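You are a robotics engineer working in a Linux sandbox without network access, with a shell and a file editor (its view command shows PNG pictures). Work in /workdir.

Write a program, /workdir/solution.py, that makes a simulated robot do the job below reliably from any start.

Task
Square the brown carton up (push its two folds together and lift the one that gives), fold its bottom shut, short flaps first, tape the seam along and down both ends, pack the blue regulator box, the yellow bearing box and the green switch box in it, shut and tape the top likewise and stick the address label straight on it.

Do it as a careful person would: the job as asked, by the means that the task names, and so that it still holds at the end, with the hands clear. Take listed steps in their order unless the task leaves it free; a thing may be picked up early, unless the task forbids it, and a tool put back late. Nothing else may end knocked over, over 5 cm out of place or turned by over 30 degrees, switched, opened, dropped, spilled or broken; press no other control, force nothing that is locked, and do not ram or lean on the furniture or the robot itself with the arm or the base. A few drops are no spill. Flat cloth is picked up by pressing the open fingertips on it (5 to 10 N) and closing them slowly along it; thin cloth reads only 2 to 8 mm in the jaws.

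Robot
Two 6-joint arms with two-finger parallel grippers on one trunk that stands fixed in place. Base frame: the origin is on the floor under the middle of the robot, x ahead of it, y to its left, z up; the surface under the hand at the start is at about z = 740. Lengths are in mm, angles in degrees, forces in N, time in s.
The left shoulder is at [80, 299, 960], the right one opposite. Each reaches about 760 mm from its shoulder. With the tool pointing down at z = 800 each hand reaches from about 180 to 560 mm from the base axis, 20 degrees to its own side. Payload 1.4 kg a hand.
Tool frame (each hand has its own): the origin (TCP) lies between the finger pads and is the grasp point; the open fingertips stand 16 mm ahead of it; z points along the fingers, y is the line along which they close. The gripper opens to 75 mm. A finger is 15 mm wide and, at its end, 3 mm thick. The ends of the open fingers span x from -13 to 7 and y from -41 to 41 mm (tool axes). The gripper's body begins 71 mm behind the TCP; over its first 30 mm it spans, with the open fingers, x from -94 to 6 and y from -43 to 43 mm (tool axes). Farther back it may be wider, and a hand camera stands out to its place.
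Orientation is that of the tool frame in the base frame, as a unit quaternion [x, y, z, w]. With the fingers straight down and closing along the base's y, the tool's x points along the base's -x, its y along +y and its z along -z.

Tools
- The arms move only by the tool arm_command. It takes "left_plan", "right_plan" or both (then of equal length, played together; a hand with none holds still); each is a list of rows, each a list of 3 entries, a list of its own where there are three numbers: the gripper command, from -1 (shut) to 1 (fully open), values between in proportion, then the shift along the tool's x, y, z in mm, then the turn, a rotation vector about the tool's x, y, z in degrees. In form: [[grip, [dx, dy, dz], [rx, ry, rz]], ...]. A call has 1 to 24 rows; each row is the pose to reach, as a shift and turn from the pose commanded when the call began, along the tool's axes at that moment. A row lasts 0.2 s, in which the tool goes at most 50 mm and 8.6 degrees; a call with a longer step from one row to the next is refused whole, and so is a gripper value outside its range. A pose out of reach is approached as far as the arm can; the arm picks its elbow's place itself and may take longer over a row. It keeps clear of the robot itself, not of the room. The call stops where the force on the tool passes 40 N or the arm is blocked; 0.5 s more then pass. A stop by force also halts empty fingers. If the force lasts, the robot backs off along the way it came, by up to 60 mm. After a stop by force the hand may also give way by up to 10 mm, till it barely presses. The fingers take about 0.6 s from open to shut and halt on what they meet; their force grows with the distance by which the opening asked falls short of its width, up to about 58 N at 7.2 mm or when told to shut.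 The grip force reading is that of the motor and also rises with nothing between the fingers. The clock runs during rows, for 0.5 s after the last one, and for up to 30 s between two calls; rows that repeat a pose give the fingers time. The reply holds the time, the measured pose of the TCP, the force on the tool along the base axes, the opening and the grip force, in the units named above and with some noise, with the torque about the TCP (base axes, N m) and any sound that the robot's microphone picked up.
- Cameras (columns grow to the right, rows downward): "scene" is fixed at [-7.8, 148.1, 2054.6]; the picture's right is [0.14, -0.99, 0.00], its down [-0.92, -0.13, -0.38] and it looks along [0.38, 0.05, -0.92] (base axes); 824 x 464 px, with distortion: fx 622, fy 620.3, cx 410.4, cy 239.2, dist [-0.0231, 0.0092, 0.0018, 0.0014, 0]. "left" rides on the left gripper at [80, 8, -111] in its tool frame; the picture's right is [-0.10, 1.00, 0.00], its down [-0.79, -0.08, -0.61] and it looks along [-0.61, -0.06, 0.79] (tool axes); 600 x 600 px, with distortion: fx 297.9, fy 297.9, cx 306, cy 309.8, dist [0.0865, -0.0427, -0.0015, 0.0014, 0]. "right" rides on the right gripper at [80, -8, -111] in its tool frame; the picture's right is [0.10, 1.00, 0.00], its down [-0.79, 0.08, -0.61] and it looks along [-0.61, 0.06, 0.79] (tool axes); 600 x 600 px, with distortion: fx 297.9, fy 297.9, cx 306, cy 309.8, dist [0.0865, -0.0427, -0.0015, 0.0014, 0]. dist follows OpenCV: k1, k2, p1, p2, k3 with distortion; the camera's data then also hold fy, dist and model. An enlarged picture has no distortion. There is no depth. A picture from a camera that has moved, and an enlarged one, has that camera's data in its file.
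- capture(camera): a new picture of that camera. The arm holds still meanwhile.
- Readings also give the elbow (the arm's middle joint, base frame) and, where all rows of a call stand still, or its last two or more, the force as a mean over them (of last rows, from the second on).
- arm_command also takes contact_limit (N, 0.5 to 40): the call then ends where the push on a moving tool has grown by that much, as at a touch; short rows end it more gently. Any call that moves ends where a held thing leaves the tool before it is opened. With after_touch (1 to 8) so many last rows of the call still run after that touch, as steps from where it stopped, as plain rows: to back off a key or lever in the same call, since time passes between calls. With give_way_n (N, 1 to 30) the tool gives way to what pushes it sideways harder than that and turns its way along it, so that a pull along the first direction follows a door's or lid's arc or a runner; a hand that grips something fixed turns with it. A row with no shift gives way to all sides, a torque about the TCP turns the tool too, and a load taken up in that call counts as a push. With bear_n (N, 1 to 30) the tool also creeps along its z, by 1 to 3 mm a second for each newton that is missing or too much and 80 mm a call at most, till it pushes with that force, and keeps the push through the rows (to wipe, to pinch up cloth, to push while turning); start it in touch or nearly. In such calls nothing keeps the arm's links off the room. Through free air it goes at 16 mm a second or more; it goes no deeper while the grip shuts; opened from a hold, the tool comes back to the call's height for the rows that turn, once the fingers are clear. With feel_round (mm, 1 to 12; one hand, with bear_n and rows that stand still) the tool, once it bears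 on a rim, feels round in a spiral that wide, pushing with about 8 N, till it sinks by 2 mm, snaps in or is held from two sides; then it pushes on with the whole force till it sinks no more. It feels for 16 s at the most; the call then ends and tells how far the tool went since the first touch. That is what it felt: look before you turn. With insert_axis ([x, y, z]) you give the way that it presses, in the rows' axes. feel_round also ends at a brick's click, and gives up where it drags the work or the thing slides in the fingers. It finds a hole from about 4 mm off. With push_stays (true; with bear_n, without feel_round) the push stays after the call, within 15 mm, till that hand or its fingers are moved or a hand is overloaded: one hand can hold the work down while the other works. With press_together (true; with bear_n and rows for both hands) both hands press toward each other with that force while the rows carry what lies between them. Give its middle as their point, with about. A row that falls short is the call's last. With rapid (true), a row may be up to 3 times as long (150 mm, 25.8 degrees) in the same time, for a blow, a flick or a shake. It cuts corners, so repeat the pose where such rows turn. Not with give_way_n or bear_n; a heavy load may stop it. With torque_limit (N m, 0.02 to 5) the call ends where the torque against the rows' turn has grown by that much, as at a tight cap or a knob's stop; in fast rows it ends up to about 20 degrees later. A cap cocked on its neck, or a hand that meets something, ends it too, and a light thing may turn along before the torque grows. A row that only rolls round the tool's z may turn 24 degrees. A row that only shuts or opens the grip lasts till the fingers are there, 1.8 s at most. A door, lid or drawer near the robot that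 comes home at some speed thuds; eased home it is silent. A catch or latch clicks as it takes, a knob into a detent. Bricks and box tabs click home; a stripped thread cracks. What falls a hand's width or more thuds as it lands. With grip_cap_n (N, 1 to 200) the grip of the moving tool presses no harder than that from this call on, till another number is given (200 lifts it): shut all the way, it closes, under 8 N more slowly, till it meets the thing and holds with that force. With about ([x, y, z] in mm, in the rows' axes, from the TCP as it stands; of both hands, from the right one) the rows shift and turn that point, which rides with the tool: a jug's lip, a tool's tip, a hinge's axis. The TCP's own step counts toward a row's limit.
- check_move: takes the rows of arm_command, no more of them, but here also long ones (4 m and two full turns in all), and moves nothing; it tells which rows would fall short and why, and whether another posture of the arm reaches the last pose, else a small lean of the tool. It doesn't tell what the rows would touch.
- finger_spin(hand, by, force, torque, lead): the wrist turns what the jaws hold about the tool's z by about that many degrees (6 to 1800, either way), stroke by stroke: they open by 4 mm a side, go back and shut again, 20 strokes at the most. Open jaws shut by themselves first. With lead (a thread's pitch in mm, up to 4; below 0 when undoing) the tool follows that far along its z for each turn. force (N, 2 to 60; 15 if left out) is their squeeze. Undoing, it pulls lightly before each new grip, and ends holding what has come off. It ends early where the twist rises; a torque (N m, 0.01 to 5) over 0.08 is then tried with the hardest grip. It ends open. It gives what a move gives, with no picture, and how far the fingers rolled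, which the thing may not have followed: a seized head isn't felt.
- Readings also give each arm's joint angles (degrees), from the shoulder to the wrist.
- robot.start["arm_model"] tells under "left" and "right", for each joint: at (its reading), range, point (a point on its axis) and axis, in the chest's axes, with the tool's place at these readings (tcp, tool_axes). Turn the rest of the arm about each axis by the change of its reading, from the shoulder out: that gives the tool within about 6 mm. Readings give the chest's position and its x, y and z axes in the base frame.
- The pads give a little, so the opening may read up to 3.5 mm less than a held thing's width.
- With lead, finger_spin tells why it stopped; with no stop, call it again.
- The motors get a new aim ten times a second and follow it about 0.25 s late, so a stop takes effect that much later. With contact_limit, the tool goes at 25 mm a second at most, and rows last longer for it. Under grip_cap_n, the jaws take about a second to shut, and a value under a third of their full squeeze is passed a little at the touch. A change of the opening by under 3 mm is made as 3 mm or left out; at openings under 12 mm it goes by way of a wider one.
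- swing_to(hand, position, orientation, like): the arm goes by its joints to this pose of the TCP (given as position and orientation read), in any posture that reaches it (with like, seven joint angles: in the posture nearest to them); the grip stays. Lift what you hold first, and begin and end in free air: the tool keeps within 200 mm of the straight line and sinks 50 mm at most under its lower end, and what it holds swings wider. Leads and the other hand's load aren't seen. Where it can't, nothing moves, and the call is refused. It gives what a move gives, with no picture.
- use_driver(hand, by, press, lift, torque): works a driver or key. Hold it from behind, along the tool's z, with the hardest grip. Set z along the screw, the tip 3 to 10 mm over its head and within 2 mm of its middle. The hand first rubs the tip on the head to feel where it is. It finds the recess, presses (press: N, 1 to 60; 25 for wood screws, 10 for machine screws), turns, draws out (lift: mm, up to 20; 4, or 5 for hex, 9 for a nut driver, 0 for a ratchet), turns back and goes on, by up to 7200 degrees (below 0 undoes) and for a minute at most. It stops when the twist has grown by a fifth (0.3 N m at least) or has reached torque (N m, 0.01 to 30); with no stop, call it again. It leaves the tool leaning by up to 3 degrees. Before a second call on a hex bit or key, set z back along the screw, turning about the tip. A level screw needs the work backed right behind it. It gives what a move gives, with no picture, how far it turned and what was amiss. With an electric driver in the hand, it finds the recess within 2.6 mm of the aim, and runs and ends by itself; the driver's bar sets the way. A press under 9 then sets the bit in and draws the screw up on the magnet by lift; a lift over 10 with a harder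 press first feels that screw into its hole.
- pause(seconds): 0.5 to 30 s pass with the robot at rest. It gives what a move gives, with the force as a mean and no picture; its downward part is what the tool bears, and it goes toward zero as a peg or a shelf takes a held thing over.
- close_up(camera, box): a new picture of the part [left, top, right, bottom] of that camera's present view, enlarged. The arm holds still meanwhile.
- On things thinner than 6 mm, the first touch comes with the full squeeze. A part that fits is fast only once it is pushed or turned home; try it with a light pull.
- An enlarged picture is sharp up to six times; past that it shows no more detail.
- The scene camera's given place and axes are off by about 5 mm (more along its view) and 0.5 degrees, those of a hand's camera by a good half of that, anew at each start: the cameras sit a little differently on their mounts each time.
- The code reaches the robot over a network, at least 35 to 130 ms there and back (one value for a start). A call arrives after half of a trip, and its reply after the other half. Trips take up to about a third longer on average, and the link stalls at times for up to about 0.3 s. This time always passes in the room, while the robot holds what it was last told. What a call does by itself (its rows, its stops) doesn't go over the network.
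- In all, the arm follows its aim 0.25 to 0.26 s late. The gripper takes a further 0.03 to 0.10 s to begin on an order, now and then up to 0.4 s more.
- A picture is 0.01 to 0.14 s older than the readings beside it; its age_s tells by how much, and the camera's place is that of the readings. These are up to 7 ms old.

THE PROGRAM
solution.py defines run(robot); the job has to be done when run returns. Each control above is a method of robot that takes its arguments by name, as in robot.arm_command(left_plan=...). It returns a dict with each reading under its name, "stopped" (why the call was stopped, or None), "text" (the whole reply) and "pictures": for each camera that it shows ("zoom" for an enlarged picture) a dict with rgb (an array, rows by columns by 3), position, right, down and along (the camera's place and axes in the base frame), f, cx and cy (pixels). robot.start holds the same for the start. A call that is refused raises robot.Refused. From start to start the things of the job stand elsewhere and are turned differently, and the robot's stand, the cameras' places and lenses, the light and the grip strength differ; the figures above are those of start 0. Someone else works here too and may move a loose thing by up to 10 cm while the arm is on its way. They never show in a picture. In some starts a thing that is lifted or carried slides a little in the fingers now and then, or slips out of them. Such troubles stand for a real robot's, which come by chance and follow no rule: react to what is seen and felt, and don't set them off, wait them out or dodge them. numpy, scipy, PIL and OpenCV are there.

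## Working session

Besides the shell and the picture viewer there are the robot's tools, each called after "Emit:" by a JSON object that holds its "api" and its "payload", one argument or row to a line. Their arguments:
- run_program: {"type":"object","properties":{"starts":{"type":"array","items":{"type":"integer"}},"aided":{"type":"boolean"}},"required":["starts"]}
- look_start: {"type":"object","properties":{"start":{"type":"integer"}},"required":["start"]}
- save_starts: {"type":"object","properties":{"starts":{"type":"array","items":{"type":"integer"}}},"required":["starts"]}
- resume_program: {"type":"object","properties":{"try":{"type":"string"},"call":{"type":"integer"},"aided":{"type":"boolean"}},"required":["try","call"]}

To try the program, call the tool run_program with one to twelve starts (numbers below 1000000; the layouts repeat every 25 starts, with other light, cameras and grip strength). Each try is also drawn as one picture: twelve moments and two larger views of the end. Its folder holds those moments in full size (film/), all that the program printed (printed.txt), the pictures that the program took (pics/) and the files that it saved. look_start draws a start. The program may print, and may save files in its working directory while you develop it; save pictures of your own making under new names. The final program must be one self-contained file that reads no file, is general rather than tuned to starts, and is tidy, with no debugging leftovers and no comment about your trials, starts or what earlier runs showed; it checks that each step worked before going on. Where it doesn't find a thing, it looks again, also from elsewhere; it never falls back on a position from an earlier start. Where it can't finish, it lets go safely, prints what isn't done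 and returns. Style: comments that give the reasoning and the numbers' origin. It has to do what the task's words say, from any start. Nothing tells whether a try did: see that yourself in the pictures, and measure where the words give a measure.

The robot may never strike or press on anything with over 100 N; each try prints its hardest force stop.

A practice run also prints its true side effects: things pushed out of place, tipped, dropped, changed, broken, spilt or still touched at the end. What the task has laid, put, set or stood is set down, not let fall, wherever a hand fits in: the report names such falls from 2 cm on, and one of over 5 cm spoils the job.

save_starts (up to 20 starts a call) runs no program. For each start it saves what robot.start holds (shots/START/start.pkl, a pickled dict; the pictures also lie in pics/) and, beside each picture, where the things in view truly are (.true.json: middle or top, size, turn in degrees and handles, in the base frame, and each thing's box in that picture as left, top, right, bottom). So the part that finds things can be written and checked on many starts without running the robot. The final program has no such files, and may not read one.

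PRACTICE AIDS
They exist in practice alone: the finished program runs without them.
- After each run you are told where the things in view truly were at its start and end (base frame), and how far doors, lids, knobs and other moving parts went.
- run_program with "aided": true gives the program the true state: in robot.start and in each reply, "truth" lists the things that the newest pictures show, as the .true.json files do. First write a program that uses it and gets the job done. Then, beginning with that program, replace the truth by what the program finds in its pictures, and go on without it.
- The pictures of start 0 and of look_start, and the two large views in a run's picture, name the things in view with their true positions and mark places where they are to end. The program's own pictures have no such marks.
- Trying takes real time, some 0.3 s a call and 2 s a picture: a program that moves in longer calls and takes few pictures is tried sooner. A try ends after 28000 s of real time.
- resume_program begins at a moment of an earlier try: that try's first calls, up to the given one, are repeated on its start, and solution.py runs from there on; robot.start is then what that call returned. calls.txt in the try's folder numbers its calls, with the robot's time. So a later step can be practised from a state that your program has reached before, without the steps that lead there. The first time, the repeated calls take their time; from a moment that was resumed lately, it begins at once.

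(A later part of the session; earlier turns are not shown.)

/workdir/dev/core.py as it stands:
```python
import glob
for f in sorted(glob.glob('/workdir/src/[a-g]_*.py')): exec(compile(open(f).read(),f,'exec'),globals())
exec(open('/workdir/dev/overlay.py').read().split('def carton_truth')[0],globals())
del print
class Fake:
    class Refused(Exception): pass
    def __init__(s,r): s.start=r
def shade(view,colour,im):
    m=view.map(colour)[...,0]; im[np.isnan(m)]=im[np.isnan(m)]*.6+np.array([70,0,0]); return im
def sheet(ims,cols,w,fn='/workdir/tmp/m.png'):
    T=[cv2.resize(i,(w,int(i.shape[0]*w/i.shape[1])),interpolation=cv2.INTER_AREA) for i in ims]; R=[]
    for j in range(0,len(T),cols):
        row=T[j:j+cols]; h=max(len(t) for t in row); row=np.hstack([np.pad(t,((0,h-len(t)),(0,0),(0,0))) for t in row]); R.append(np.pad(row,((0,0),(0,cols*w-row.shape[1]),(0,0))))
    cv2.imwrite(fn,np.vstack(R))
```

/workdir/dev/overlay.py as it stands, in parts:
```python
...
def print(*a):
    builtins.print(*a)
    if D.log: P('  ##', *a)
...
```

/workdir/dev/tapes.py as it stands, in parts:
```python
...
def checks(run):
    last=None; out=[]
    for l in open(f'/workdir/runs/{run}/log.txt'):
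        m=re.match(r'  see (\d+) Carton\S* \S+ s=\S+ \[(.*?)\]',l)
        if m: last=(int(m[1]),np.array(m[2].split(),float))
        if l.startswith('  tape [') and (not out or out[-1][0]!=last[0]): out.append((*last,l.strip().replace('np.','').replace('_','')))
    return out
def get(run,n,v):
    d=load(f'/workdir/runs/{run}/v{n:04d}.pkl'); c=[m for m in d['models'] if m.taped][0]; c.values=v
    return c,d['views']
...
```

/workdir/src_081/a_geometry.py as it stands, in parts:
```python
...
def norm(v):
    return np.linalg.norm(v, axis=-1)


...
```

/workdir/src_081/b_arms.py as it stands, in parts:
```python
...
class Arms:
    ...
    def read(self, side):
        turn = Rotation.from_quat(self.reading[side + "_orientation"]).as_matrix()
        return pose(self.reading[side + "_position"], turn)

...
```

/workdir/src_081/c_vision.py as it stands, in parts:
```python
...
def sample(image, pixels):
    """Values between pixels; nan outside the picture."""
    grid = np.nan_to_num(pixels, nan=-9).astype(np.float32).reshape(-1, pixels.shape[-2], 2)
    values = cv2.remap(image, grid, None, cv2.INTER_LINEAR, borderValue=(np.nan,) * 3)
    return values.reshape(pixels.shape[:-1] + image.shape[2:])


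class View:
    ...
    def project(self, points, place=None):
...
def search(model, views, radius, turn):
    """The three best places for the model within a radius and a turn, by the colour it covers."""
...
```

View /workdir/runs/081_start30/film.png

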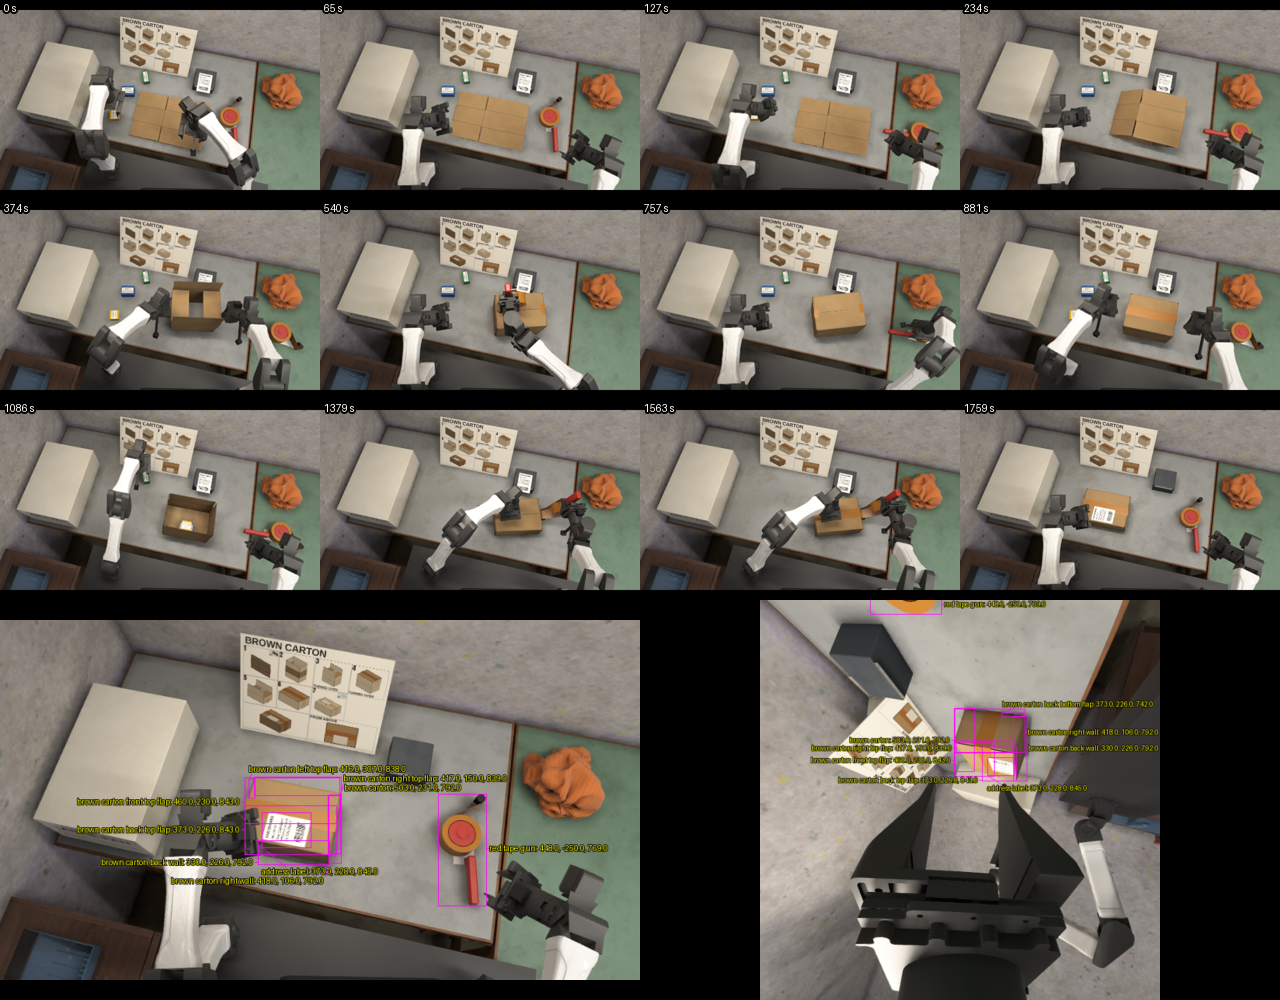

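```bash
cd /workdir; for s in 25 26 28 30 31 32 33 35 37 39 46 48; do echo -n "$s: "; grep '^  tape' runs/081_start$s/log.txt | sed 's/np\.//g;s/_//g;s/True/1/g;s/False/0/g;s/  tape //' | tr '\n' ' '; echo; done
```

```text
25: (1, 1, 0) (1, 1, 0) (1, 1, 1) (1, 1, 1) (1, 1, 0) (1, 1, 0) (1, 1, 1) (1, 1, 1) 
26: (1, 1, 0) (1, 1, 0) (1, 1, 1) (1, 1, 1) (1, 1, 0) (1, 1, 0) (1, 1, 1) (1, 1, 1) 
28: (1, 1, 0) (1, 1, 0) (1, 1, 1) (1, 1, 1) (1, 1, 0) (1, 1, 0) (1, 1, 1) (1, 1, 1) 
30: (1, 0, 0) (1, 0, 0) (0, 0, 1) (0, 0, 1) (1, 1, 1) (1, 1, 1) (1, 1, 0) (1, 1, 0) (1, 1, 1) (1, 1, 1) 
31: (1, 1, 0) (1, 1, 0) (1, 1, 1) (1, 1, 1) (1, 1, 0) (1, 1, 0) (1, 1, 1) (1, 1, 1) 
32: (1, 1, 0) (1, 1, 0) (1, 1, 1) (1, 1, 1) (1, 1, 0) (1, 1, 0) (1, 1, 1) (1, 1, 1) 
33: (1, 1, 0) (1, 1, 0) (1, 1, 1) (1, 1, 1) (1, 1, 0) (1, 1, 0) (1, 1, 1) (1, 1, 1) 
35: (1, 1, 0) (1, 1, 0) (1, 1, 1) (1, 1, 1) (1, 1, 0) (1, 1, 0) (1, 1, 1) (1, 1, 1) 
37: (1, 1, 0) (1, 1, 0) (1, 1, 1) (1, 1, 1) (1, 1, 0) (1, 1, 0) (1, 1, 1) (1, 1, 1) 
39: (1, 1, 0) (1, 1, 0) (1, 1, 1) (1, 1, 1) (1, 1, 0) (1, 1, 0) (1, 1, 1) (1, 1, 1) 
46: (1, 1, 0) (1, 1, 0) (1, 1, 1) (1, 1, 1) (1, 1, 0) (1, 1, 0) (1, 1, 1) (1, 1, 1) 
48: (1, 1, 0) (1, 1, 0) (1, 1, 1) (1, 1, 1) (1, 1, 0) (1, 1, 0) (1, 1, 1) (1, 1, 1) 
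```

```bash
cd /workdir; grep -n "930 \|929 \|928 " runs/081_start30/log.txt | head; awk '/STEP.*peel_label/{p=1} p' runs/081_start30/log.txt | head -40 | cut -c1-220; echo; grep -n -B22 -A25 "531 stopped" runs/081_start35/log.txt | cut -c1-220
```

```text
756:    928 peel_label:1951 r tip[582 -63 830] e[-1  1  5] r[ 1 -1  0] F[-3 -1  2] o43.9
757:    929 peel_label:1951 r tip[581 -64 821] e[-2  1  1] r[0 0 0] F[-4 -1  3] o43.9
758:     !! 930 stopped in row 1 (right hand): the force on the tool passed its limit at 40 N (the readings are from after the stop); the commanded pose is now the measured one
759:    930 peel_label:1953 r tip[585 -63 830] e[1 1 9] r[ 1 -1 -0] F[ 2  1 -1] o0.3
STEP 918 t=1640 [23] peel_label  #0
  see 921 Label#0 slr s=0.90 [625.2 -61.    0.1] (0.4s) TRUE [640.0, -60.0, 815.0] yaw-90 tilt0
    923 peel_label:1947 r tip[522 -64 872] e[2 0 3] r[-0 -0  0] F[2 2 0] o43.9
  see 926 Label#0 slr s=0.83 [625.7 -61.9  -0.1] (0.3s) TRUE [640.0, -60.0, 815.0] yaw-90 tilt0
    927 peel_label:1950 r tip[541 -64 827] e[-1 -0  1] r[0 0 0] F[-4 -2  3] o43.9
    928 peel_label:1951 r tip[582 -63 830] e[-1  1  5] r[ 1 -1  0] F[-3 -1  2] o43.9
    929 peel_label:1951 r tip[581 -64 821] e[-2  1  1] r[0 0 0] F[-4 -1  3] o43.9
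     !! 930 stopped in row 1 (right hand): the force on the tool passed its limit at 40 N (the readings are from after the stop); the commanded pose is now the measured one
    930 peel_label:1953 r tip[585 -63 830] e[1 1 9] r[ 1 -1 -0] F[ 2  1 -1] o0.3
  ## peel_label: the arm stopped: stopped in row 1 (right hand): the force on the tool passed its limit at 40 N (the readings are from after the stop); the commanded pose is now the measured one
    931 back_off:1183 r tip[583 -64 888] e[ -2  -1 -12] r[-0  1 -0] F[ 1 -1 -2] o0.3
STEP 932 t=1662 [23] peel_label  #1
    934 peel_label:1942 r tip[ 289 -251 1030] e[ 3 -0  1] r[-1  0 -0] F[ 1 -0  2] o0.3
STEP 938 t=1675 [24] stick_label  #0
    939 look:1144 l tip[ 289  252 1031] e[2 2 2] r[ 0 -0  0] F[0 0 0] o0.0
  see 942 Carton#0 sl s=0.90 [403.4 225.8   1.2  91.2  90.   89.7  89.8  90. ] (0.5s) TRUE mid[416.5 228.5 792. ] front[503.0, 231.0, 792.0] tilt90 yaw-89 in[417.0, 230.0, 748.0] 1 btf=90 ftf=90 ltf=92 rtf=91 bw=91 lw=89
    944 stick_label:1975 r tip[363 202 950] e[-1 -3  2] r[-0 -0  0] F[-6 -5  1] o0.3
  see 946 Carton#0 sl s=0.92 [403.5 226.4   1.2  91.1  90.1  89.7  89.8  90. ] (0.5s) TRUE mid[416.5 228.5 792. ] front[503.0, 231.0, 792.0] tilt90 yaw-89 in[417.0, 230.0, 748.0] 1 btf=90 ftf=90 ltf=92 rtf=91 bw=91 lw=89
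    947 stick_label:1977 r tip[367 204 932] e[ 2 -0  9] r[ 1 -1 -0] F[0 0 2] o0.3
    948 stick_label:1977 r tip[365 204 922] e[ 3 -1  7] r[ 0 -1  0] F[0 1 2] o0.3
    949 stick_label:1978 r tip[365 187 859] e[ 0  4 12] r[ 1 -0 -0] F[0 0 3] o0.3
    950 stick_label:1979 l tip[357 260 905] e[-4  0  0] r[-0  0  0] F[-4  0 -2] o45.2
    951 stick_label:1980 l tip[361 260 848] e[12 -5 17] r[-2 -3  0] F[-2  1  9] o45.2
    952 stick_label:1982 r tip[365 186 857] e[-0  4  9] r[ 1 -0  0] F[0 1 1] o12.2
    953 stick_label:1983 r tip[367 130 873] e[ 1  3 -5] r[ 0  0 -0] F[ 4  3 -2] o12.2
    954 stick_label:1984 r tip[370  14 935] e[ 2  1 -3] r[-0  0 -0] F[ 3  2 -2] o12.2
    956 stick_label:1985 l tip[359 185 865] e[-2  0 -5] r[-0  1  0] F[ 0  0 -3] o45.2
    957 stick_label:1988 l tip[359 185 920] e[-2 -0 -5] r[0 1 0] F[-0  0 -2] o45.2
STEP 958 t=1715 [24] stick_label  #1
    960 look:1144 l tip[ 288  252 1029] e[2 1 1] r[0 0 0] F[1 0 1] o45.2 | r tip[ 289 -249 1031] e[2 1 2] r[ 0 -0  0] F[ 0  2 -0] o12.2
  see 963 Carton#0 slr s=0.93 [403.8 225.9   0.4  91.8  90.   89.6  89.6  90. ] (0.7s) TRUE mid[416.5 228.5 792. ] front[503.0, 231.0, 792.0] tilt90 yaw-89 in[416.0, 230.0, 748.0] 1 bbf=90 btf=90 ftf=90 ltf=92 rtf=90 bw=
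  see 966 Label#0 slr s=0.93 [359.8 225.8  90.7] (0.5s) TRUE [373.0, 228.0, 845.0] yaw1 tilt0
STEP 967 t=1726 [25] return_gun  #0
  see 968 Gun#0 s s=0.83 [ 432.5 -472.8  -89.2] (0.2s) TRUE [445.0, -473.0, 769.0] yaw-90 tilt0
    970 grip:1270 r tip[ 413 -407  822] e[-2  3  2] r[ 0 -0  1] F[-4  2  0] o50.2
  see 972 Gun#0 sr s=0.83 [ 428.8 -476.2  -89.7] (0.4s) TRUE [445.0, -473.0, 769.0] yaw-90 tilt0
    973 grip:1273 r tip[ 414 -413  814] e[2 1 5] r[ 0 -1  0] F[1 0 1] o50.2
    974 grip:1274 r tip[ 414 -412  754] e[2 1 5] r[-0 -1  0] F[-0  0  1] o50.2
    975 grip:1274 r tip[ 413 -414  751] e[4 0 5] r[-0 -1  0] F[0 0 2] o50.2
    976 grip:1275 r tip[ 413 -413  750] e[4 1 5] r[ 0 -1  0] F[-2  2  2] o21.8

393-    508 grip:1270 l tip[319 416 797] e[ 4 -1  3] r[-0 -0 -0] F[ 0 -1  2] o71.8
394-  see 510 Box#0 sl s=0.80 [313.7 419.6 -63.1] (0.4s) TRUE [328.0, 417.0, 755.0] yaw-65 tilt0
395-    511 grip:1273 l tip[319 417 787] e[4 1 3] r[-0 -0 -1] F[ 1 -0  2] o71.8
396-    512 grip:1274 l tip[319 417 747] e[4 0 4] r[ 0 -1 -1] F[0 0 4] o71.8
397-    513 grip:1274 l tip[315 417 744] e[4 0 4] r[-0 -1 -1] F[2 0 2] o71.8
398-    514 grip:1275 l tip[314 417 743] e[3 0 3] r[ 0 -0 -0] F[-1 -1  2] o51.8
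399-    515 take_box:1865 l tip[311 415 789] e[-4 -1 -5] r[-0  1 -0] F[ 0  1 -4] o51.8
400-    516 pack:1913 l tip[361 103 956] e[ 0  3 -0] r[ 0  0 -0] F[ 0  1 -1] o51.8
401-  see 518 Carton#0 sr s=0.89 [397.9 103.1  -1.9  92.2  -0.4   0.8   2.9  -3. ] (0.6s) TRUE mid[406.5  96.5 792. ] front[320.0, 98.0, 792.0] tilt90 yaw88 in[406.0, 94.0, 748.0] -2 bbf=90 fbf=90 rbf=90 bw=92 lw=88 rw=8
402-    519 pack:1915 l tip[364  98 810] e[ 3 -2  3] r[-0 -1 -0] F[-1  2  1] o51.8
403-    520 pack:1916 l tip[363  98 794] e[ 3 -2  2] r[-0 -1 -0] F[-1  2  1] o51.8
404-    521 let_go:1170 l tip[363  98 794] e[ 3 -2  2] r[-0 -1  0] F[-1  1  0] o58.8
405-    522 pack:1918 l tip[361 102 948] e[ 0  2 -8] r[ 1  1 -0] F[-0 -0 -2] o58.8
406-  packed board 0.0 off 0.5 TRUE [-33.2   3.8  61. ]
407-STEP 524 t=932 [17] pack [35, 5] #0
408-  see 525 Box#0 s s=0.88 [567.8 421.7 -19.8] (0.2s) TRUE [583.0, 416.0, 757.0] yaw159 tilt0
409-  grasp g [567.8 421.7 -19.8] t-15 c0 fence 607
410-  grasp g [567.8 421.7 -19.8] t-15 c0 fence 607
411-    526 grip:1270 l tip[579 423 804] e[4 4 9] r[ 1 -1 -0] F[8 3 1] o58.8
412-  see 528 Box#0 sl s=0.94 [569.8 422.2 -20.2] (0.4s) TRUE [583.0, 416.0, 757.0] yaw159 tilt0
413-    529 grip:1273 l tip[580 424 793] e[3 4 8] r[ 0 -1  0] F[-13  -3  -0] o58.8
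414-    530 grip:1274 l tip[580 423 754] e[4 3 9] r[ 0 -1 -0] F[0 0 1] o58.8
415:     !! 531 stopped in row 1 (left hand): the force on the tool passed its limit at 40 N (the readings are from after the stop); the commanded pose is now the measured one
416-    531 grip:1274 l tip[576 422 741] e[3 5 5] r[ 0  0 -0] F[1 0 1] o58.8
417-  ## pack: the arm stopped: stopped in row 1 (left hand): the force on the tool passed its limit at 40 N (the readings are from after the stop); the commanded pose is now the measured one
418-    532 back_off:1183 l tip[567 422 835] e[-1 -2 -5] r[-0  0  0] F[-2 -1 -2] o58.8
419-STEP 533 t=944 [17] pack [35, 5] #1
420-  see 535 Box#0 sl s=0.93 [571.3 423.7 -19.9] (0.4s) TRUE [583.0, 416.0, 757.0] yaw159 tilt0
421-  grasp g [571.3 423.7 -19.9] t-15 c0 fence 607
422-  grasp g [571.3 423.7 -19.9] t-15 c0 fence 607
423-    536 grip:1270 l tip[580 423 805] e[2 1 9] r[ 0 -1 -0] F[5 2 2] o58.8
424-  see 539 Box#0 sl s=0.94 [571.2 421.1 -20.2] (0.4s) TRUE [583.0, 416.0, 757.0] yaw159 tilt0
425-    540 grip:1273 l tip[579 422 792] e[1 3 6] r[ 0 -1  0] F[8 3 0] o58.8
426-    541 grip:1274 l tip[579 420 753] e[1 2 8] r[ 0 -1  0] F[-3 -1  2] o58.8
427-    542 grip:1274 l tip[578 419 745] e[1 2 8] r[ 0 -1  0] F[1 1 1] o58.8
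428-    543 grip:1275 l tip[577 419 741] e[0 2 4] r[ 0 -1  0] F[-2 -0  2] o39.6
429-    544 take_box:1865 l tip[570 418 781] e[ -7  -0 -15] r[-0  1  0] F[-0  0 -2] o39.6
430-    545 put_box_down:1880 l tip[355 360 792] e[-2 -0 -4] r[-0  1 -0] F[ 4  3 -2] o39.6
431-    546 put_box_down:1881 l tip[359 361 748] e[2 1 3] r[-0 -0 -0] F[-2  0  2] o39.6
432-    547 let_go:1170 l tip[359 361 747] e[2 1 2] r[-0 -0 -0] F[ 1 -0  1] o59.5
433-    548 put_box_down:1883 l tip[353 360 800] e[-4  0 -6] r[-0  1 -0] F[ 1 -0 -3] o59.5
434-STEP 549 t=964 [17] pack [35, 5] #2
435-  see 551 Box#0 sl s=0.85 [352.2 360.8  -0.2] (0.4s) TRUE [365.0, 358.0, 757.0] yaw179 tilt0
436-  grasp g [352.2 360.8  -0.2] t0 c0 fence 607
437-    552 look:1144 l tip[ 285  251 1025] e[-1  0 -4] r[0 1 0] F[-1 -2 -3] o59.5 | r tip[ 287 -252 1028] e[ 1 -1 -1] r[-0  0 -0] F[0 0 0] o0.0
438-  see 556 Carton#0 slr s=0.94 [397.7 101.3  -1.6  91.7   1.1   0.8   1.8  -1.7] (0.8s) TRUE mid[406.5  96.5 792. ] front[320.0, 98.0, 792.0] tilt90 yaw88 in[406.0, 94.0, 748.0] -2 bbf=90 fbf=90 rbf=90 bw=92 lw=88 rw=
439-    557 grip:1270 l tip[350 362 795] e[-5  1  1] r[-0  0 -0] F[-4  0  1] o59.5
440-  see 559 Box#0 sl s=0.93 [351.9 360.3  -0.1] (0.4s) TRUE [365.0, 358.0, 757.0] yaw179 tilt0
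```

```bash
cd /workdir; awk '/STEP.*\[12\] tape/{p=1} /STEP.*\[13\]/{p=0} p' runs/081_start30/log.txt | grep -v "clamp\|place:\|hand:" | cut -c1-200 | head -130
```

```text
STEP 245 t=453 [12] tape  #0
  see 250 Carton#0 slr s=0.91 [413.1 -39.7   7.6  88.4  52.4  50.3  86.5  90.5] (0.7s) TRUE mid[426.5 -40.  876. ] front[340.0, -50.0, 876.0] tilt90 yaw-82 in[426.0, -38.0, 921.0] 8 bbf=50 fbf=52 lbf=
STEP 256 t=470 [12] place [425, -50, 17] #1
    258 look:1144 l tip[ 289  252 1030] e[3 1 1] r[0 0 0] F[ 3 -1  1] o0.0 | r tip[ 289 -252 1030] e[ 3 -1  2] r[-0 -0 -0] F[ 1 -1  2] o0.0
  see 261 Carton#0 slr s=0.92 [423.8 -52.4  16.1  89.3  52.6  50.1  83.   90.6] (1.2s) TRUE mid[436. -52. 876.] front[352.0, -75.0, 876.0] tilt90 yaw-74 in[436.0, -51.0, 921.0] 16 bbf=50 fbf=52 lbf=92
STEP 262 t=481 [12] move_gun  #0
  see 263 Gun#0 s s=0.81 [ 432.6 -470.6  -88.5] (0.2s) TRUE [445.0, -471.0, 769.0] yaw-89 tilt0 (old)
    264 hold_shut:1690 l tip[ 405    7 1024] e[-2  0  2] r[-0 -0 -0] F[-2  2 -1] o74.9
  see 267 Carton#0 slr s=0.95 [422.8 -52.4  16.2  89.8  52.8  50.2  81.7  89.8] (0.9s) TRUE mid[436. -52. 876.] front[352.0, -75.0, 876.0] tilt90 yaw-74 in[436.0, -51.0, 921.0] 16 bbf=50 fbf=52 lbf=92
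    268 hold_shut:1695 l tip[ 408    7 1003] e[0 0 6] r[-1 -0 -0] F[ 1 -0  3] o74.9
    269 hold_shut:1695 l tip[407   6 996] e[-0 -1  4] r[-0 -0 -0] F[ 3 -1  2] o74.9
    270 hold_shut:1698 l tip[408   8 976] e[0 1 3] r[-0 -0 -0] F[0 0 0] o74.9
    271 hold_shut:1698 l tip[409   8 961] e[ 6 -2 17] r[-2 -2  0] F[-2  2  4] o71.9
    272 hold_shut:1698 l tip[406   7 943] e[12 -7 30] r[-4 -4 -0] F[-3  3  6] o65.7
    273 hold_shut:1698 l tip[405   7 928] e[ 21 -14  51] r[-6 -7  0] F[-3  3 13] o59.4
    274 hold_shut:1698 l tip[404   7 924] e[ 33 -21  81] r[ -9 -11   0] F[-3  4 24] o57.1
  see 276 Carton#0 sr s=0.95 [423.4 -51.6  16.1  89.6  90.   90.   90.   90. ] (0.6s) TRUE mid[435.5 -52.  876. ] front[352.0, -75.0, 876.0] tilt90 yaw-74 in[435.0, -51.0, 921.0] 16 bbf=90 fbf=90 lbf=
    277 grip:1270 r tip[ 412 -437  818] e[-3 -1  0] r[ 0  0 -1] F[-5  2  0] o49.5
  see 279 Gun#0 sr s=0.77 [ 430.2 -468.4  -88.9] (0.5s) TRUE [445.0, -471.0, 769.0] yaw-89 tilt0
    280 grip:1273 r tip[ 414 -435  811] e[ 2 -1  3] r[ 0 -1 -0] F[-5 -0  1] o49.5
    281 grip:1274 r tip[ 415 -435  752] e[ 3 -1  4] r[ 0 -0  0] F[ 1 -0  1] o49.5
    282 grip:1274 r tip[ 413 -434  747] e[ 3 -1  4] r[ 0 -0  0] F[ 0 -0  1] o49.5
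    283 grip:1275 r tip[ 413 -434  747] e[ 3 -1  4] r[ 0 -0  0] F[ 0 -1  2] o21.8
    284 take_gun:1283 r tip[ 411 -435  787] e[-13  10 -22] r[4 3 0] F[ 1 -1 -7] o21.8
    286 run_gun:1720 r tip[ 520 -282 1116] e[  1  -3 -42] r[ 1  8 -1] F[ 3 -0 -4] o21.8
         roller [   8.3 -180.    22.1]
    287 run_gun:1723 r tip[ 514 -266 1037] e[ -5  -1 -36] r[ 0  7 -0] F[-1 -0 -1] o21.8
         roller [   9.1 -163.7  -57.4]
    288 run_gun:1724 r tip[ 507 -238 1030] e[  7 -27 -33] r[-5  4 -6] F[ 4 -4 -4] o21.8
         roller [   7.6 -131.4  -62.7]
     !! 289 heard: rip
    289 run_gun:1726 r tip[ 505 -237 1071] e[ 13 -39 -42] r[-7  4 -8] F[ 1 -6 -8] o21.8
         roller [   3.1 -129.6  -21.6]
         roller GUN true [   5.7 -215.9  101.5] yaw -10 read [   5.2 -210.1  105.2] 
     !! 291 heard: rip
    291 run_gun:1734 r tip[ 505 -238 1078] e[  9 -31 -45] r[-6  5 -7] F[ 3 -5 -6] o21.8
         roller [   3.5 -130.4  -14.6]
    292 run_gun:1734 r tip[ 506 -238 1085] e[  7 -25 -45] r[-5  6 -6] F[ 2 -4 -8] o21.8
         roller [   5.2 -131.1   -7.7]
    293 run_gun:1734 r tip[ 506 -238 1091] e[  6 -20 -47] r[-4  7 -4] F[ 1 -3 -8] o21.8
         roller [   6.2 -131.8   -1.8]
    294 run_gun:1734 r tip[ 505 -233 1104] e[  2  -9 -43] r[-2  7 -2] F[ 2 -2 -5] o21.8
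         roller [   7.5 -125.5   11.2]
     !! 295 heard: rip
    295 run_gun:1737 r tip[ 466 -106 1121] e[ 2 -3 17] r[ 3 -3 -1] F[-2 -1 -0] o21.8
         roller [  7.  -46.8  13.6]
    296 run_gun:1742 l tip[403  25 973] e[ 2 -2 -4] r[1 0 0] F[ 7 -5  3] o56.4
         roller [  6.9 -46.1  13.9]
    297 run_gun:1743 l tip[ 289  251 1030] e[ 2 -0  2] r[1 1 0] F[ 2 -1  3] o56.4
         roller [  7.2 -46.   13.9]
     !! 298 heard: snap
    298 run_gun:1744 r tip[ 427   34 1123] e[ 3 -2 20] r[ 4 -2 -1] F[-1 -4 -0] o21.8
         roller [ 8.7 98.1 15.6]
         roller GUN true [  6.9  60.4 158.5] yaw -146 read [  6.   61.3 161.3] 
     !! 300 heard: rip, snap
    300 run_gun:1746 r tip[ 414   72 1095] e[ 1  1 15] r[ 3 -1 -0] F[ 1 -0  3] o21.8
         roller [  2.5 136.8 -12. ]
    301 run_gun:1748 r tip[ 461  -74 1181] e[  3   4 -38] r[-4  6  0] F[4 4 0] o21.8
         roller [12.3  2.7 76.7]
     !! 302 heard: rip, snap
    303 put_gun:1288 r tip[ 415 -438  800] e[ -8   9 -10] r[3 2 0] F[-0  0 -2] o21.8
    304 put_gun:1289 r tip[ 414 -439  753] e[ 1 -3  6] r[-1 -0  0] F[-4  0  1] o21.8
    305 let_go:1170 r tip[ 414 -436  751] e[ 1 -0  3] r[-0 -0  0] F[-2  0  2] o49.8
    306 put_gun:1291 r tip[ 410 -435  812] e[-2  0 -6] r[-0  1  0] F[-2  0 -3] o49.8
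STEP 307 t=561 [12] tape  #1
    308 look:1144 r tip[ 290 -252 1029] e[ 3 -1  0] r[-1 -0  0] F[ 2 -3  2] o49.8
  see 311 Carton#0 slr s=0.90 [421.  -65.4  18.   89.4  89.8  89.9  90.   90. ] (1.3s) TRUE mid[433.  -65.5 876. ] front[350.0, -91.0, 876.0] tilt90 yaw-72 in[433.0, -64.0, 921.0] 18 bbf=90 fbf=90 lbf
  tape (np.True_, np.False_, np.False_)
  tape (np.True_, np.False_, np.False_)
STEP 312 t=568 [12] place [425, -50, 17] #0
  see 317 Carton#0 slr s=0.92 [419.7 -65.4 198.   89.   89.5  89.5  90.   90. ] (0.8s) TRUE mid[433.  -65.5 876. ] front[350.0, -91.0, 876.0] tilt90 yaw-72 in[433.0, -64.0, 921.0] 18 bbf=90 fbf=90 lbf
STEP 323 t=589 [12] place [425, -50, 17] #1
    325 look:1144 l tip[ 288  249 1031] e[ 2 -2  2] r[-0  0 -0] F[ 1  0 -0] o0.0 | r tip[ 286 -251 1025] e[-0  0 -4] r[-0  1 -0] F[-1  2 -1] o0.0
  see 328 Carton#0 slr s=0.94 [390.5 -48.1 126.2  88.5  89.7  89.6  90.   90. ] (1.0s) TRUE mid[402.  -47.5 876. ] front[352.0, 23.0, 876.0] tilt90 yaw-144 in[403.0, -46.0, 921.0] -54 bbf=90 fbf=90 lb
  see 333 Carton#0 slr s=0.91 [388.4 -47.  126.5  88.5  89.4  89.1  90.   90. ] (0.8s) TRUE mid[402.  -47.5 876. ] front[352.0, 23.0, 876.0] tilt90 yaw-144 in[403.0, -46.0, 921.0] -54 bbf=90 fbf=90 lb
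STEP 339 t=622 [12] place [425, -50, 17] #2
    341 look:1144 l tip[ 288  248 1032] e[ 1 -3  3] r[-0  0  0] F[ 1 -0  1] o0.0 | r tip[ 287 -252 1027] e[ 1 -1 -2] r[-0  0 -0] F[ 1  1 -1] o0.0
  see 344 Carton#0 slr s=0.93 [389.3 -48.2  36.4  89.4  89.5  89.4  90.   90. ] (1.2s) TRUE mid[400.5 -48.  876. ] front[471.0, 3.0, 876.0] tilt90 yaw127 in[402.0, -49.0, 921.0] 37 bbf=90 fbf=90 lbf=9
  see 349 Carton#0 slr s=0.91 [386.8 -47.7  36.9  89.   89.1  89.1  90.   90. ] (0.8s) TRUE mid[400.5 -48.  876. ] front[471.0, 3.0, 876.0] tilt90 yaw127 in[402.0, -49.0, 921.0] 37 bbf=90 fbf=90 lbf=9
STEP 355 t=655 [12] place [425, -50, 17] #3
    357 look:1144 l tip[ 290  252 1030] e[4 1 2] r[ 1 -0  0] F[ 2 -1  1] o0.0 | r tip[ 289 -251 1029] e[ 2 -1  0] r[-0  0 -0] F[ 2 -0  1] o0.0
  see 360 Carton#0 slr s=0.93 [424.1 -51.8  17.7  89.3  89.5  89.1  90.   90. ] (1.3s) TRUE mid[436.5 -51.  876. ] front[520.0, -26.0, 876.0] tilt90 yaw108 in[437.0, -53.0, 921.0] 18 bbf=90 fbf=90 lbf
STEP 361 t=666 [12] move_gun  #0
  see 362 Gun#0 s s=0.83 [ 432.  -473.1  -89.4] (0.2s) TRUE [445.0, -474.0, 769.0] yaw-90 tilt0
    363 hold_shut:1690 l tip[ 405    8 1025] e[-1  1  2] r[-0  0 -0] F[-0  1  0] o74.9
  see 366 Carton#0 slr s=0.92 [423.4 -52.3  17.8  89.8  89.1  89.1  90.   90. ] (0.8s) TRUE mid[436.5 -51.  876. ] front[520.0, -26.0, 876.0] tilt90 yaw108 in[437.0, -53.0, 921.0] 18 bbf=90 fbf=90 lbf
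    367 hold_shut:1695 l tip[406   7 955] e[ 0 -0  6] r[-1 -0 -0] F[-5  4 -2] o74.9
    368 hold_shut:1695 l tip[406   7 949] e[ 1 -0  7] r[-1 -0 -0] F[ 2 -0  1] o74.9
    369 hold_shut:1698 l tip[406   8 931] e[1 1 7] r[-1 -0 -0] F[-1  2  1] o56.1
    370 hold_shut:1698 l tip[405   7 929] e[ 9 -5 28] r[-3 -4  0] F[-1  3  7] o55.8
    371 hold_shut:1698 l tip[403   8 924] e[ 34 -21  81] r[ -9 -11   0] F[ 1  2 26] o55.8
  see 373 Carton#0 sr s=0.94 [424.  -51.3  17.5  89.5  90.   90.   90.   90. ] (0.6s) TRUE mid[436.5 -51.  876. ] front[520.0, -26.0, 876.0] tilt90 yaw108 in[437.0, -53.0, 921.0] 18 bbf=90 fbf=90 lbf=
    374 grip:1270 r tip[ 411 -439  818] e[-3 -0  0] r[ 1  0 -1] F[-4  0  1] o50.2
  see 376 Gun#0 sr s=0.75 [ 429.8 -471.4  -89.8] (0.4s) TRUE [445.0, -474.0, 769.0] yaw-90 tilt0
    377 grip:1273 r tip[ 415 -439  811] e[ 2 -2  4] r[ 0 -1 -0] F[-1 -0  3] o50.2
    378 grip:1274 r tip[ 416 -438  752] e[ 3 -1  4] r[ 0 -1 -0] F[-1 -0  2] o50.2
    379 grip:1274 r tip[ 413 -437  747] e[ 3 -0  4] r[ 0 -0  0] F[ 0 -0  1] o50.2
    380 grip:1275 r tip[ 412 -437  747] e[ 3 -0  3] r[ 0 -0  0] F[ 1 -0  2] o21.8
    381 take_gun:1283 r tip[ 411 -437  788] e[-12  10 -22] r[4 3 1] F[ 1  0 -7] o21.8
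    383 run_gun:1720 r tip[ 526 -280 1112] e[  1  -3 -46] r[ 1  9 -1] F[ 1  0 -4] o21.8
         roller [   6.2 -179.2   18.5]
    384 run_gun:1723 r tip[ 519 -263 1034] e[ -5  -1 -39] r[ 0  8 -0] F[ 0 -1 -0] o21.8
         roller [   6.6 -162.3  -60.2]
    385 run_gun:1724 r tip[ 512 -237 1028] e[  8 -29 -34] r[-5  4 -6] F[ 2 -3 -5] o21.8
         roller [   5.7 -132.3  -65.1]
    386 run_gun:1726 r tip[ 510 -237 1067] e[ 13 -40 -44] r[-7  4 -9] F[ 3 -6 -8] o21.8
         roller [   0.3 -129.9  -24.8]
         roller GUN true [  21.9 -214.2   90.5] yaw -48 read [   3.5 -211.1  101.5] 
    388 run_gun:1723 r tip[ 530 -256 1034] e[ -5  -0 -39] r[ 1  8 -0] F[-0  1 -1] o21.8
         roller [  20.  -157.2  -59.1]
    389 run_gun:1724 r tip[ 523 -231 1028] e[  8 -31 -36] r[-6  4 -7] F[ 5 -4 -2] o21.8
         roller [  18.5 -131.3  -65.5]
    390 run_gun:1726 r tip[ 522 -233 1066] e[ 14 -41 -46] r[-8  4 -9] F[ 2 -5 -8] o21.8
         roller [  13.5 -130.3  -25.8]
    391 run_gun:1723 r tip[ 506 -262 1032] e[ -6   0 -40] r[ 1  8 -0] F[-5  1 -4] o21.8
         roller [  -5.4 -155.9  -61.5]
    392 run_gun:1724 r tip[ 501 -238 1028] e[  9 -30 -33] r[-6  4 -7] F[ 5 -5 -3] o21.8
         roller [  -5.1 -131.   -65.5]
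    393 run_gun:1726 r tip[ 498 -239 1067] e[ 13 -39 -42] r[-8  4 -9] F[ 3 -5 -8] o21.8
         roller [ -10.3 -130.   -25. ]
         roller GUN true [   9.8 -212.4   90.5] yaw -49 read [  -7.7 -210.3  102. ] 
    395 run_gun:1730 r tip[ 511 -276 1134] e[  0  -1 -43] r[ 1  8 -0] F[-2  2 -7] o21.8
         roller [  -5.  -171.2   40.3]
  ## tape: the tape does not take hold
    396 back_off:1183 r tip[ 508 -276 1166] e[ -2  -0 -37] r[ 1  7 -1] F[-4  0 -9] o21.8
    397 back_off:1183 l tip[ 401   17 1024] e[ 1 -0  2] r[ 0 -0  0] F[-1  0 -2] o56.1
    399 put_gun:1288 r tip[ 421 -439  803] e[-3  7 -5] r[2 1 0] F[ 2  0 -2] o21.8
    400 put_gun:1289 r tip[ 422 -454  765] e[  8 -16  19] r[-7 -1  1] F[-2  1  5] o21.8
    401 let_go:1170 r tip[ 422 -438  756] e[ 9 -2  9] r[-1 -1  1] F[-1  1  3] o49.8
    402 put_gun:1291 r tip[ 411 -435  812] e[-1  0 -6] r[-1  1  1] F[ 0  1 -2] o49.8
```

```bash
cd /workdir; python3 dev/tapes.py 081_start30 081_start26:3 
```

```text
Traceback (most recent call last):
  File "/workdir/dev/tapes.py", line 29, in <module>
    cv2.imwrite('/workdir/tmp/m.png',np.vstack(ims)); print(len(ims))
                                     ~~~~~~~~~^^^^^
ValueError: need at least one array to concatenate
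```

```bash
cd /workdir; sed -i "s/l.startswith('  tape \[')/l.startswith(('  tape [','  tape ('))/" dev/tapes.py; python3 dev/tapes.py 081_start30 081_start26:3 081_start25:1,3
```

```text
8
```

View /workdir/tmp/m.png

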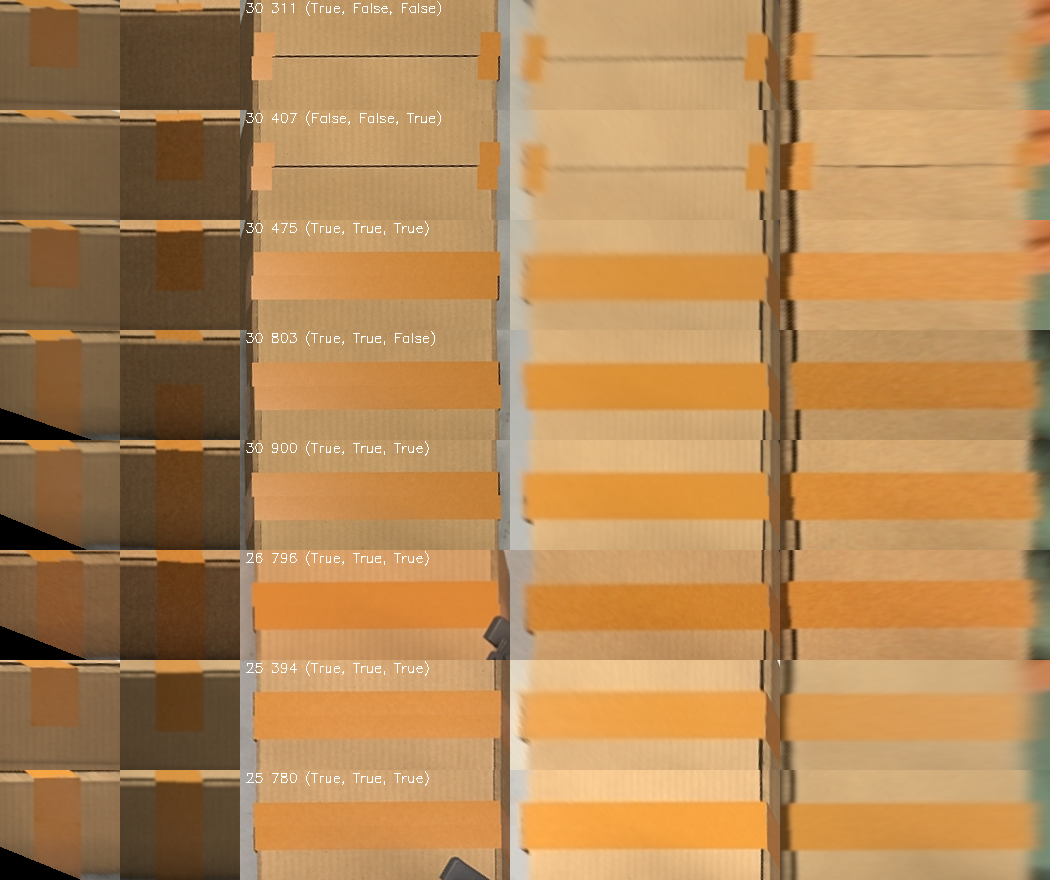

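```bash
cd /workdir; cat > dev/tapelen.py <<'E'
import sys,re
exec(open('/workdir/dev/tapes.py').read().split("if __name__")[0])
for run in sys.argv[1:]:
    C=checks(run); L=open(f'/workdir/runs/{run}/log.txt').read().split('\n')
    hs=[re.findall(r'[-\d.]+',L[i+1])[2] for i,l in enumerate(L) if re.search(r'run_gun:\d+ r',l) and 'roller' in L[i+1] and float(re.findall(r'[-\d.]+',L[i+1])[2])<-45 and float(re.findall(r'[-\d.]+',L[i+1])[1])>-140]
    out=[]
    for n,v,res in C:
        c,views=get(run,n,v); S=c.frame; W={w.camera:w for w in views}; r=[]
        for s,k in((-1,'right'),(1,'left')):
            d=np.arange(0,100.); w=W.get(k)
            if w is None: r.append(None); continue
            P=np.array([[(x,s*HALF_LENGTH,-z) for z in d] for x in(-8,8,-42,42)])
            wm=sample(w.map('warmth'),w.project(at(S,P)))[...,0]; con=wm[:2].mean(0)-wm[2:].mean(0)
            on=con>0.15; i=15
            while i<100 and on[i]: i+=1
            r.append(i if i>15 else 0)
        out.append(r)
    print(run,hs,out)
E
python3 dev/tapelen.py $(cd runs; ls -d 081_*)
cat > dev/settles.py <<'E'
import re,glob,numpy as np
rows=[]
for f in glob.glob('/workdir/runs/0[78][0-9]_start*/log.txt'):
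    if int(f.split('/')[-2][:3])<79: continue
    L=[re.match(r'    (\d+) (\w+):(\d+) (\w) tip\[(.*?)\] e\[(.*?)\]',l) for l in open(f) if '|' not in l]
    L=[m for m in L if m]
    for a,b in zip(L,L[1:]):
        if a[2]==b[2] and a[3]==b[3] and int(b[1])==int(a[1])+1 and a[2] in('grip','peel_label','stick_label'):
            t0,e0,t1,e1=[np.array(x.split(),float) for x in(a[5],a[6],b[5],b[6])]
            if np.linalg.norm(t1-t0)<16: rows.append((a[2],a[4],e0,t1-t0,e0+t1-t0))
for k in('grip','peel_label','stick_label'):
  for s in 'lr':
    R=[r for r in rows if r[0]==k and r[1]==s]
    if not R: continue
    e=np.array([r[2] for r in R]); res=np.array([r[4] for r in R])
    print(k,s,len(R),'before mean',e.mean(0).round(1),'sd',e.std(0).round(1),'after mean',res.mean(0).round(1),'sd',res.std(0).round(1),'minz',np.sort(res[:,2])[:5])
    for lo,hi in((2,4),(4,6),(6,8),(8,20)):
        m=(e[:,2]>=lo)&(e[:,2]<hi)
        if m.any(): print('    ez',lo,hi,m.sum(),res[m,2].mean().round(1),res[m,2].min(),res[m,2].max())
E
python3 dev/settles.py
```

```text
081_start25 ['-62.', '-61.1', '-62.6', '-63.5'] [[58, 0], [57, 63], [72, 0], [74, 100]]
081_start26 ['-61.', '-61.6', '-63.', '-64.'] [[60, 0], [59, 62], [72, 0], [73, 100]]
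081_start28 ['-60.9', '-61.8', '-63.9', '-64.7'] [[60, 0], [59, 61], [74, 0], [75, 100]]
081_start30 ['-62.7', '-65.1', '-65.5', '-65.5', '-63.2', '-63.4', '-65.7'] [[58, 0], [0, 61], [58, 62], [74, 0], [72, 100]]
081_start31 ['-61.9', '-61.', '-62.3', '-64.3'] [[61, 0], [59, 64], [74, 0], [81, 100]]
081_start32 ['-61.6', '-61.1', '-61.2', '-61.8'] [[59, 0], [58, 62], [69, 0], [66, 100]]
081_start33 ['-61.9', '-63.', '-61.9', '-63.7'] [[60, 0], [59, 61], [74, 0], [74, 100]]
081_start35 ['-60.3', '-62.2', '-61.5', '-62.2'] [[58, 0], [57, 62], [70, 0], [68, 100]]
081_start37 ['-62.2', '-60.', '-62.5', '-63.4'] [[58, 0], [57, 61], [74, 0], [69, 100]]
081_start39 ['-61.3', '-62.1', '-62.6', '-61.7'] [[63, 0], [63, 62], [67, 0], [66, 100]]
081_start46 ['-60.8', '-60.7', '-60.6', '-61.8'] [[57, 0], [55, 63], [69, 0], [70, 100]]
081_start48 ['-60.6', '-60.8', '-62.9', '-62.8'] [[64, 0], [63, 61], [77, 0], [78, 100]]
grip l 91 before mean [2.6 0.1 6.6] sd [1.5 2.4 3.1] after mean [ 0.1 -0.2 -0.5] sd [1.5 2.4 2.3] minz [-5. -5. -5. -4. -4.]
    ez 2 4 12 0.0 -2.0 1.0
    ez 4 6 27 0.0 -1.0 1.0
    ez 6 8 19 -0.4 -4.0 3.0
    ez 8 20 32 -1.6 -5.0 4.0
grip r 145 before mean [ 2.5 -0.6  4.5] sd [1.  1.2 1.2] after mean [ 0.2 -0.1 -0.2] sd [0.9 0.8 0.8] minz [-2. -2. -2. -2. -2.]
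    ez 2 4 20 -0.2 -2.0 2.0
    ez 4 6 103 -0.1 -2.0 2.0
    ez 6 8 16 -0.1 -1.0 1.0
    ez 8 20 5 -1.0 -2.0 0.0
peel_label r 40 before mean [-1.7 -0.4  4.3] sd [1.4 2.  2.7] after mean [ 0.   0.  -1.2] sd [1.3 0.9 2.4] minz [-6. -5. -5. -4. -4.]
    ez 2 4 11 1.0 -1.0 4.0
    ez 4 6 5 -2.0 -4.0 0.0
    ez 6 8 13 -3.2 -6.0 0.0
    ez 8 20 4 -3.0 -4.0 -2.0
stick_label r 15 before mean [ 1.6 -0.7  7.8] sd [1.2 1.4 1.9] after mean [ 0.5  0.1 -0.6] sd [1.1 1.  0.8] minz [-2. -2. -1. -1. -1.]
    ez 6 8 1 0.0 0.0 0.0
    ez 8 20 13 -0.6 -2.0 1.0
```

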